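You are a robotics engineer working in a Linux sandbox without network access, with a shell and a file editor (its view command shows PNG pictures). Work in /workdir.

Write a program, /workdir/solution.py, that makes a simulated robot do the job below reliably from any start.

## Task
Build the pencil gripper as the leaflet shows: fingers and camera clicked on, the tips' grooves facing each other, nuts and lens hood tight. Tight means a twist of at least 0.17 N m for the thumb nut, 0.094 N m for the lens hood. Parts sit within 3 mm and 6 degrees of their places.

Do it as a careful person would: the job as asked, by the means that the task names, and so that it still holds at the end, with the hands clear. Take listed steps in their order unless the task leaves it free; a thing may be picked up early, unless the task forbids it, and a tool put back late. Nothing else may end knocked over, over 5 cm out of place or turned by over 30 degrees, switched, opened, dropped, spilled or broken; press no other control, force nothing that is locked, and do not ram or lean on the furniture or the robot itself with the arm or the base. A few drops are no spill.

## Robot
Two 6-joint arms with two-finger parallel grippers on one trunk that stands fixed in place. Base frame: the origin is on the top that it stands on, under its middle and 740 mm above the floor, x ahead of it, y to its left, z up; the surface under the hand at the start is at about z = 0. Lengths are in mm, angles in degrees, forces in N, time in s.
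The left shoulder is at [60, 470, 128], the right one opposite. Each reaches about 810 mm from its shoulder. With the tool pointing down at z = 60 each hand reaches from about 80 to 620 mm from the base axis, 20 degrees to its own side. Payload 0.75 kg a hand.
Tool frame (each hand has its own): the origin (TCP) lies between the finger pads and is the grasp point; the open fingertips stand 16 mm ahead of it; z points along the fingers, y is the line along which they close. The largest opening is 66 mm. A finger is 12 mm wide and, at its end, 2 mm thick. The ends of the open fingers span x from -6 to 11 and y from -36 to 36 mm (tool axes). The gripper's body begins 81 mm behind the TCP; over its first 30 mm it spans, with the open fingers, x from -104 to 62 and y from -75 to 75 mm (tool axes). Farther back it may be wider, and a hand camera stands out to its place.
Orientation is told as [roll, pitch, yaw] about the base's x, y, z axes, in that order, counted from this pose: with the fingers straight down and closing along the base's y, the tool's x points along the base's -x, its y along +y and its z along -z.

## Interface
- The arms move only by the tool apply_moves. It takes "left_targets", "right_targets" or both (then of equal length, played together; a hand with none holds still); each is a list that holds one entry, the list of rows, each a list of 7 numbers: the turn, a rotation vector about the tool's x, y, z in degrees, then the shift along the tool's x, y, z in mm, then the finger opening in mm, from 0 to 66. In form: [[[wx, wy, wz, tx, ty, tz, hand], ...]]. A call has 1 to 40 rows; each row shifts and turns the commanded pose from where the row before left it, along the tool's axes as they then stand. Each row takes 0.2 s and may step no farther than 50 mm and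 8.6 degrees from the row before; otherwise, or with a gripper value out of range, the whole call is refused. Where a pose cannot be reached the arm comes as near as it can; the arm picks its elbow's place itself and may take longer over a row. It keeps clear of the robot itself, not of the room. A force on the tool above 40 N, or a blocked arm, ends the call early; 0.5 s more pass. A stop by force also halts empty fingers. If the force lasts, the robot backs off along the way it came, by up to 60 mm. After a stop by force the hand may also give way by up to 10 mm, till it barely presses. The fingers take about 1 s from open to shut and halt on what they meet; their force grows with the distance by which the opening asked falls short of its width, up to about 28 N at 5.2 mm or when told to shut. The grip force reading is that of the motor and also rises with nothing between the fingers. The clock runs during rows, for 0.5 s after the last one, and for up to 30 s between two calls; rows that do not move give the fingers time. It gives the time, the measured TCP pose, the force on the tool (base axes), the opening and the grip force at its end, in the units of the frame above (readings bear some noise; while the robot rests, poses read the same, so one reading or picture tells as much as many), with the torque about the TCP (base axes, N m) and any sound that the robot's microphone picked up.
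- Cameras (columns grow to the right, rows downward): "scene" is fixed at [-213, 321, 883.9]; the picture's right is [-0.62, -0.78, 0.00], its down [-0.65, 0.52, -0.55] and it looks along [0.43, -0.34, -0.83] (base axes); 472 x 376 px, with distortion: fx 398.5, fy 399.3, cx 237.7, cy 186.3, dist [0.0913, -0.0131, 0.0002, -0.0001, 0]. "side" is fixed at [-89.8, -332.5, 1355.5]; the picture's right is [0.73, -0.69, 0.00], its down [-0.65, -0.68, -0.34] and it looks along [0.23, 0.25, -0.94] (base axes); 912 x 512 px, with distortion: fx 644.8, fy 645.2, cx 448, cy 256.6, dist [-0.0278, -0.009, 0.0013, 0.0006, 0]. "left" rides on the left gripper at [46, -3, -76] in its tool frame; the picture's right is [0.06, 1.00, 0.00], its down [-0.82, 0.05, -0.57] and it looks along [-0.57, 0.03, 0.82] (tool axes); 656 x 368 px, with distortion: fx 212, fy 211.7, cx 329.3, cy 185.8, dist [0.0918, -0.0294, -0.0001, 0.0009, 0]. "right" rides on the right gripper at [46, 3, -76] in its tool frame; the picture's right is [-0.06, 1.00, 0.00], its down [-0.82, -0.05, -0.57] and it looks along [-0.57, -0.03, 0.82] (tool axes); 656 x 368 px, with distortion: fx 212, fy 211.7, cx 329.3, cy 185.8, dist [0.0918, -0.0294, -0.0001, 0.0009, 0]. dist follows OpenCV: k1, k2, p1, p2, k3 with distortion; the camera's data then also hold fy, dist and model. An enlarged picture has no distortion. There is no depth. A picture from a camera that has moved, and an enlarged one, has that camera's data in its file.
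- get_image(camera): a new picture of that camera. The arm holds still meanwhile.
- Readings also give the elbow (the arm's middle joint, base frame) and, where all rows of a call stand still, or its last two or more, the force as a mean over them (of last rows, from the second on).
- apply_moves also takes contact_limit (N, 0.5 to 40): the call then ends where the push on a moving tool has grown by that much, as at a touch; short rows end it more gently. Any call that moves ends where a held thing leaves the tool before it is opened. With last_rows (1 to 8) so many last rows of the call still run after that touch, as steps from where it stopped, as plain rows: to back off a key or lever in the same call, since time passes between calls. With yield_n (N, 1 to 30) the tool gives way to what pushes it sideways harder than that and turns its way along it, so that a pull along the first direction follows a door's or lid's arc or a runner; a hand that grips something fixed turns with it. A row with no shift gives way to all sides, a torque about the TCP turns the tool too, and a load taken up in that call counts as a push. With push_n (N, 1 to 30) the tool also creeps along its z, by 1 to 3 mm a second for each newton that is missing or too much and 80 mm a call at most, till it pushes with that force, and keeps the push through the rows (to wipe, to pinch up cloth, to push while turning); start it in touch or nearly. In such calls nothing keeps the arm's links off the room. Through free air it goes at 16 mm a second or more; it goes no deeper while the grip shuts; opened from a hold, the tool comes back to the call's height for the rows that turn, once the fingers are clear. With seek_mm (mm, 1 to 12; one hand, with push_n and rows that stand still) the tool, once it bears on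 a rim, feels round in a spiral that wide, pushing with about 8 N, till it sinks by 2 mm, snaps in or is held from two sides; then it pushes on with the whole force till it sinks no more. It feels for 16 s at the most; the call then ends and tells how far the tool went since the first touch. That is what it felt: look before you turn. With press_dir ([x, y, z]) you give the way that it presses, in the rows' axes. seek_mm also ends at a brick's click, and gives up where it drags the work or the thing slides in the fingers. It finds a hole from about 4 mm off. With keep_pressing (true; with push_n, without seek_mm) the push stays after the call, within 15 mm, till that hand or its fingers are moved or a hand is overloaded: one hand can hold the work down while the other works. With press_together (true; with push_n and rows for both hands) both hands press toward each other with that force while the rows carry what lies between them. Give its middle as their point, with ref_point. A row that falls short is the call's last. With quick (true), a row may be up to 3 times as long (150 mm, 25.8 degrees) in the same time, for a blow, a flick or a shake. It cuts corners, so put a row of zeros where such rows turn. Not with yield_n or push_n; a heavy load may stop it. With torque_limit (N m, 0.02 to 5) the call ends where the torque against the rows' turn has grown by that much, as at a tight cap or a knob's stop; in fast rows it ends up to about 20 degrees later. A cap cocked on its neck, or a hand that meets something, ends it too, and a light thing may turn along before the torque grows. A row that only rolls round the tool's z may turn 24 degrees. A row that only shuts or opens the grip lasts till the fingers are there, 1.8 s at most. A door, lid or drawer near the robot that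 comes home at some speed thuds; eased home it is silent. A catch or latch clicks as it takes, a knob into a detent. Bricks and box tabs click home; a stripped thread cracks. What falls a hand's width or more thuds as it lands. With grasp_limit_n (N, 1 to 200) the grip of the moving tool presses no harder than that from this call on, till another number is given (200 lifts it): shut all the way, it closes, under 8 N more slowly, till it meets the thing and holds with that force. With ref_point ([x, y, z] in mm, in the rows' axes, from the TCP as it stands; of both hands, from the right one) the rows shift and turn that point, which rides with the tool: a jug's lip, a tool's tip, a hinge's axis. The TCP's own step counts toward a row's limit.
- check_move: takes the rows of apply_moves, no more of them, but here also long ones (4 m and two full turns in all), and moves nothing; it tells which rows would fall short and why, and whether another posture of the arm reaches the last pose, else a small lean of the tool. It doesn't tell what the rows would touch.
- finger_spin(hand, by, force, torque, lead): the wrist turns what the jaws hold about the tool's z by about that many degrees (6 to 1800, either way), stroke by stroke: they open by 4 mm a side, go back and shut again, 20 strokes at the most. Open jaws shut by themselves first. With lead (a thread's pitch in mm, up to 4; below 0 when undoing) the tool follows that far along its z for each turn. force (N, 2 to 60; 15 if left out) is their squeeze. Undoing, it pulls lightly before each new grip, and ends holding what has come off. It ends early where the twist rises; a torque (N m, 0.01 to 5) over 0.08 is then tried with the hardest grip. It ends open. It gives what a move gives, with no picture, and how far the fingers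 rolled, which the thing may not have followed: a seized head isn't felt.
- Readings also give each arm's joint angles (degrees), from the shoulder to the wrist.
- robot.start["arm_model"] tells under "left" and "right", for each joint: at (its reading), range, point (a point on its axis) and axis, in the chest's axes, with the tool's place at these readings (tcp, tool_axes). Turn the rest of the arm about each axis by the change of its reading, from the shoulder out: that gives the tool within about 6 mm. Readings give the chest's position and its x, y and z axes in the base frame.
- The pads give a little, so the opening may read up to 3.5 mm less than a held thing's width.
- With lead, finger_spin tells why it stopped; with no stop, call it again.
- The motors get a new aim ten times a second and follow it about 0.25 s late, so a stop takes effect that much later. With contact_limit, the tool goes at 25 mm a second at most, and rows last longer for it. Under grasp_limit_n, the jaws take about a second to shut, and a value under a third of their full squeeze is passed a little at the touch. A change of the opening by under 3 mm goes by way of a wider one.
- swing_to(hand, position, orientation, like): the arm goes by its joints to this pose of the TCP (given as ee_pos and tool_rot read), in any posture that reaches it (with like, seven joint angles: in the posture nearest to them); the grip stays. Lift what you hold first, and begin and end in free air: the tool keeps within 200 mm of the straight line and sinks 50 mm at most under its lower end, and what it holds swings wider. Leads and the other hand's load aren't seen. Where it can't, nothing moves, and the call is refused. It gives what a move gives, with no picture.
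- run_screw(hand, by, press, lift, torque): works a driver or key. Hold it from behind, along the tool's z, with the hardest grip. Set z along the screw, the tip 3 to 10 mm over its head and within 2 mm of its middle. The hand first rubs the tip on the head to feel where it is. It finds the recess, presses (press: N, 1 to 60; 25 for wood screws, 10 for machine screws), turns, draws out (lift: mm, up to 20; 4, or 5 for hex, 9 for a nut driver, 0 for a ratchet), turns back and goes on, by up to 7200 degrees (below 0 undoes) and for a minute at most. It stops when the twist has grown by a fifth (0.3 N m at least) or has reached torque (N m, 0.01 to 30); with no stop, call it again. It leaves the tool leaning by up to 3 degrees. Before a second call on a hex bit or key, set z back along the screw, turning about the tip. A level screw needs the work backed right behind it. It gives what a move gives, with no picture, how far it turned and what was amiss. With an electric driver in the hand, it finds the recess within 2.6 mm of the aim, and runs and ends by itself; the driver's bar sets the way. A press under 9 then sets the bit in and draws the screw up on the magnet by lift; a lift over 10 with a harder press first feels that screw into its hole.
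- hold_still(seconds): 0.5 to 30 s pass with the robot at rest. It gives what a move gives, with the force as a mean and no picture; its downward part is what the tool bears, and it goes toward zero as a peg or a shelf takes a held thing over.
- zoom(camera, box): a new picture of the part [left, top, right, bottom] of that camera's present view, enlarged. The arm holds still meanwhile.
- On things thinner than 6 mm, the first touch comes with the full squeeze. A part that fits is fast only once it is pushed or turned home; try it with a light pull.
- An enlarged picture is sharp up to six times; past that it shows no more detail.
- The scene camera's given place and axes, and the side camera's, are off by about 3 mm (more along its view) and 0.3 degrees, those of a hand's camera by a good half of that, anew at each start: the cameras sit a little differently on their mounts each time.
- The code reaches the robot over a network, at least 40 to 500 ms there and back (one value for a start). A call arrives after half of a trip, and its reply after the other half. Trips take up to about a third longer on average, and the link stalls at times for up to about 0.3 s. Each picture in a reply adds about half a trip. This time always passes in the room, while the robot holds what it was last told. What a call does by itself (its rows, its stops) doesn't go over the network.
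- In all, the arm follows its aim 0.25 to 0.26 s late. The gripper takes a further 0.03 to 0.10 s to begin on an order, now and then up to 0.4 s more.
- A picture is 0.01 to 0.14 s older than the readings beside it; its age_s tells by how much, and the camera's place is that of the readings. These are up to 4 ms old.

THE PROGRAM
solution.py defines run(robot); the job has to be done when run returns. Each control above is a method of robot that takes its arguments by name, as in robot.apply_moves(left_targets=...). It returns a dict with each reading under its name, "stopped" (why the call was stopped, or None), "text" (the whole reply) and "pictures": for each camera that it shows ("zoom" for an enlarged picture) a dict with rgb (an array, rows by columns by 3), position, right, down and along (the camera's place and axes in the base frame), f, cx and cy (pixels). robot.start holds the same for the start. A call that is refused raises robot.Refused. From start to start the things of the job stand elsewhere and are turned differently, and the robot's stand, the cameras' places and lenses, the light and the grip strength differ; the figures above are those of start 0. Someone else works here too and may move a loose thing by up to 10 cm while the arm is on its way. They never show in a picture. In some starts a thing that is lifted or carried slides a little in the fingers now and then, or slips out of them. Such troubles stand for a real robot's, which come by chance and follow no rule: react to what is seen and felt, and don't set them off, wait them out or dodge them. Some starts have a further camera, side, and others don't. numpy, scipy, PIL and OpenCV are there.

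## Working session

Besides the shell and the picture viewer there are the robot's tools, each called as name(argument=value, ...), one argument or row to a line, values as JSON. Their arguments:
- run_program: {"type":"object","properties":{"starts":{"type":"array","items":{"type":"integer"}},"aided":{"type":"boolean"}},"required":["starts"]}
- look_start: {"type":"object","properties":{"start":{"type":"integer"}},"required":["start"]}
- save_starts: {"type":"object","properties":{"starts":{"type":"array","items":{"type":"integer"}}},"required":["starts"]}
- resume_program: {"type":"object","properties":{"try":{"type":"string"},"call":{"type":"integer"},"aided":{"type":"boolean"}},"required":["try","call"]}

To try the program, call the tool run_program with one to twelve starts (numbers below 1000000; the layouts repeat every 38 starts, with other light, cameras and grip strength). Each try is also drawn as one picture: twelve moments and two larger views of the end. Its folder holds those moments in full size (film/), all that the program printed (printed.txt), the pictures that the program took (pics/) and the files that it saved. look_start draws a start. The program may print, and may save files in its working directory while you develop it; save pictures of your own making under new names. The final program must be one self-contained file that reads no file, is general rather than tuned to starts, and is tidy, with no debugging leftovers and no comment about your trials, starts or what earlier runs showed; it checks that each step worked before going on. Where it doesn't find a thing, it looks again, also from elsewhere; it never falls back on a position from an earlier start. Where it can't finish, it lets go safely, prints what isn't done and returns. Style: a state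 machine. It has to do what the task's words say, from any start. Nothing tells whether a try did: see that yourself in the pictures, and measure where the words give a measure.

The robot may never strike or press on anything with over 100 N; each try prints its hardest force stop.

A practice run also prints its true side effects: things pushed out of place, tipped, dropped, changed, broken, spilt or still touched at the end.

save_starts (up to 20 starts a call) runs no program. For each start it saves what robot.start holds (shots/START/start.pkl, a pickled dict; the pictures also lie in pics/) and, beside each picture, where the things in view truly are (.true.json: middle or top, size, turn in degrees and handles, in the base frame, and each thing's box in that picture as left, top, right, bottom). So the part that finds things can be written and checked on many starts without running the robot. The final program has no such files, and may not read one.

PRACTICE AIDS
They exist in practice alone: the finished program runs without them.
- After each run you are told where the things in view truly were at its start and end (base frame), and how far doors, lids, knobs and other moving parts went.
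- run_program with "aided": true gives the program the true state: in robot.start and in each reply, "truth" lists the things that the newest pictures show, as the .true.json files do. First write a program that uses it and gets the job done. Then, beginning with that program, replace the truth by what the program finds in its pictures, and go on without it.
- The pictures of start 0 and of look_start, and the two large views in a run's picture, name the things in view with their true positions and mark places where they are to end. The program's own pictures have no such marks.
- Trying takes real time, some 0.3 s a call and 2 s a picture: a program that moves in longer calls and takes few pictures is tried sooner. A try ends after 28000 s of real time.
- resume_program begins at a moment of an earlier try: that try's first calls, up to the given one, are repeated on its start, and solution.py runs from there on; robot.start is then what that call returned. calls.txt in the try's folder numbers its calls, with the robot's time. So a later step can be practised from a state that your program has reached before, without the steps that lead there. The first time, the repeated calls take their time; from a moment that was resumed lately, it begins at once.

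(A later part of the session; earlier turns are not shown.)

View /tmp/a.jpg

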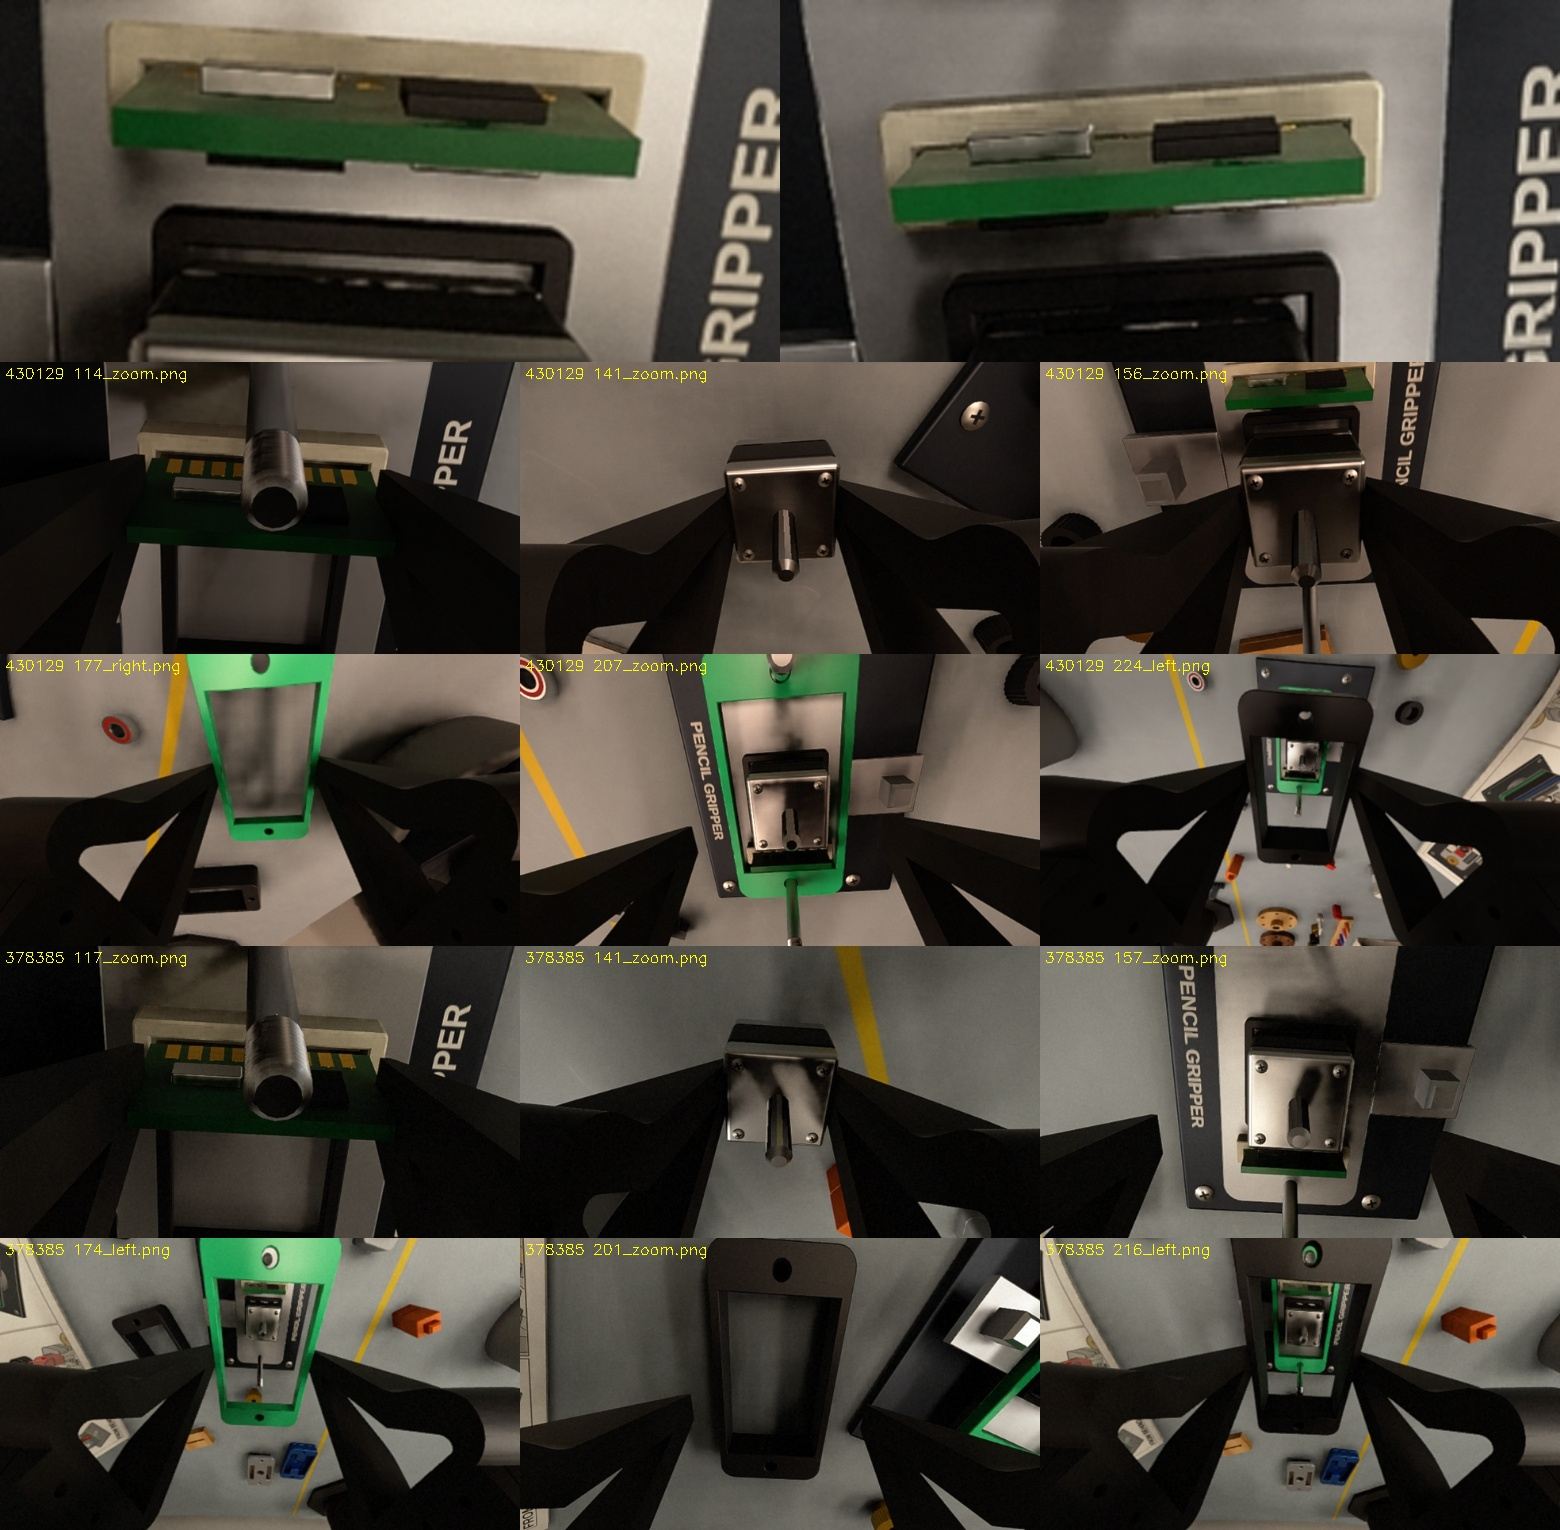

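View /tmp/b.jpg

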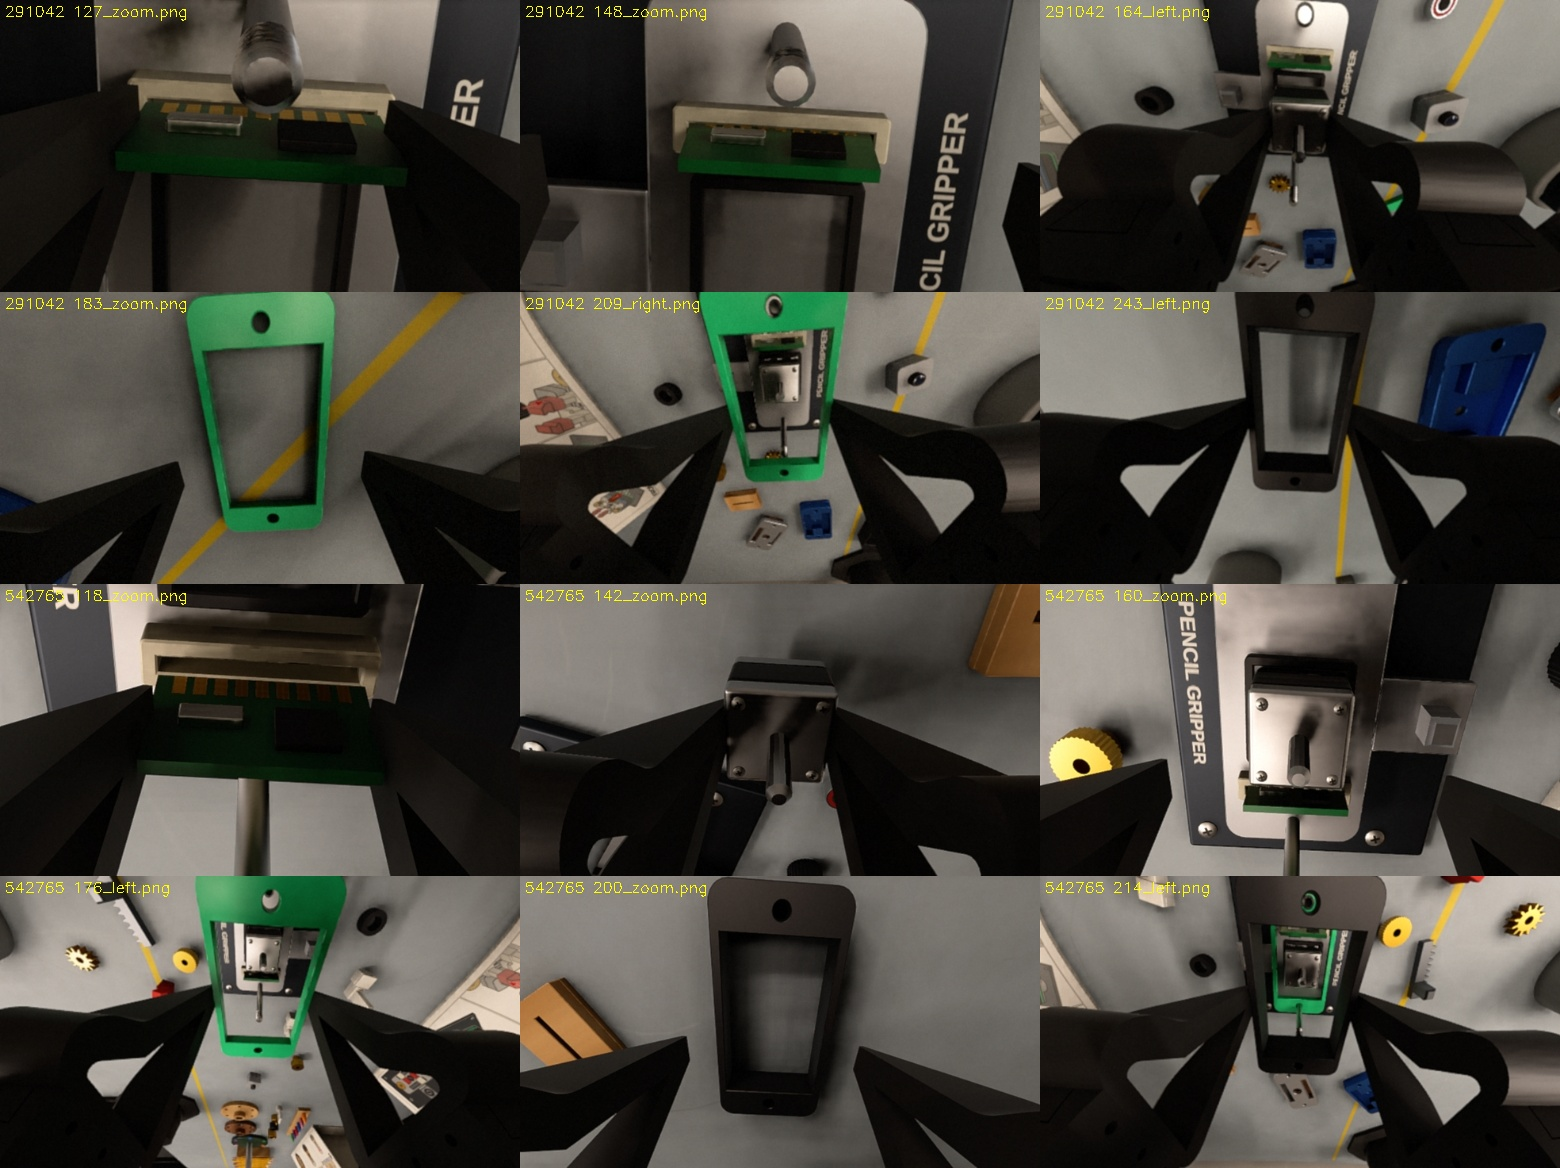

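```bash
cd /workdir; cmp solution.py runs/041_start173712/solution.py && echo same; ls runs/041_start173712/film; sed -n '1,3p;560,566p' runs/041_start173712/calls.txt | cut -c1-260; for d in runs/041_*; do echo "$d $(grep -oiE 'thud[a-z]*|crack[a-z]*|snap|pop|left the tool' $d/calls.txt | sort | uniq -c | tr '\n' ' ')"; done; python - <<'E'
import cv2,numpy as np,glob
ims=[]
for d in sorted(glob.glob('runs/041_*')):
    im=cv2.imread(d+'/film.png');ims.append(im)
print(ims[0].shape)
cv2.imwrite('/tmp/f.jpg',ims[3])
E
```

```text
same
00_0s.png
01_77s.png
02_151s.png
03_219s.png
04_312s.png
05_500s.png
06_684s.png
07_1044s.png
08_1230s.png
09_1436s.png
10_1779s.png
11_1999s.png
1 0.2 s zoom
2 2.8 s apply_moves
3 3.6 s swing_to
560 1044.0 s apply_moves
561 1045.4 s apply_moves
562 1046.2 s apply_moves
563 1056.9 s apply_moves
564 1057.7 s apply_moves
565 1059.1 s apply_moves
566 1063.0 s apply_moves
runs/041_start142131 
runs/041_start143600 
runs/041_start173712 
runs/041_start291042 
runs/041_start308201 
runs/041_start371936 
runs/041_start378385 
runs/041_start430129 
runs/041_start542765 
runs/041_start657416 
runs/041_start733051 
runs/041_start862371 
(1000, 1280, 3)
```

View /tmp/f.jpg

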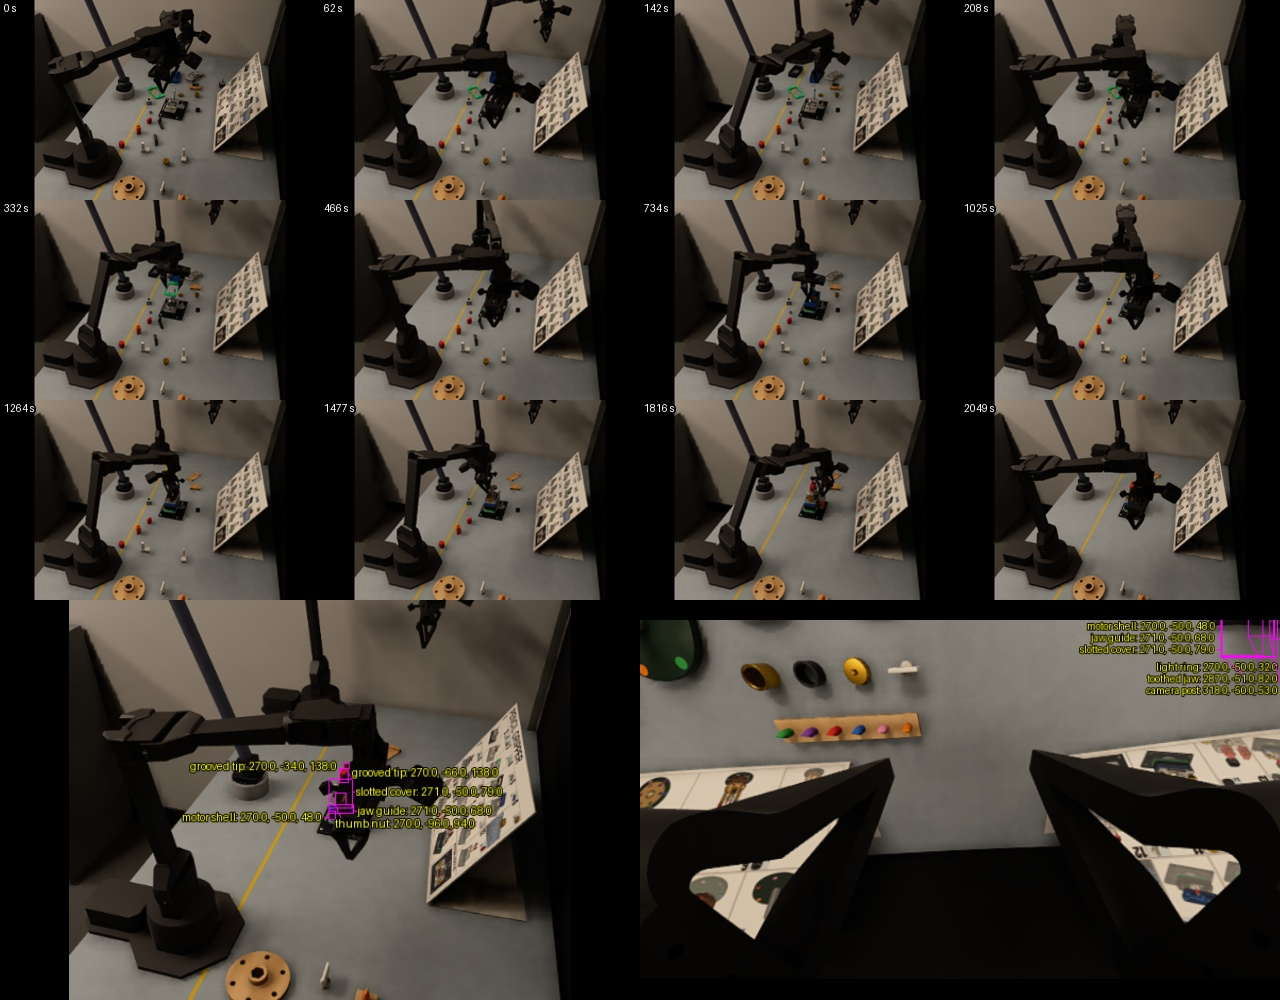

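```bash
cd /workdir; cmp solution.py dev_041/solution_clean.py && python -m py_compile solution.py && echo ok; grep -nE 'open\(|pickle|imwrite|imread|truth|sleep' solution.py; grep -n 'print(' solution.py; sed -n 1,16p solution.py; rm -rf __pycache__
```

```text
ok
2497:        print(trouble)
2557:        print('not mounted: ' + ', '.join(left) if left else 'the gripper is built')
"""Builds the pencil gripper.

The hand cameras fit models of the parts to their pictures. One Kalman filter takes in these fits, for the parts' poses and
for the errors of the arms' readings alike. Job, at the end, is the state machine that takes, mounts and checks each part.
"""
import contextlib
import copy
import functools
import itertools

import numpy as np
import cv2
from scipy.spatial.distance import cdist
from scipy.spatial.transform import Rotation

# ---------------------------------------------------------------- poses
```

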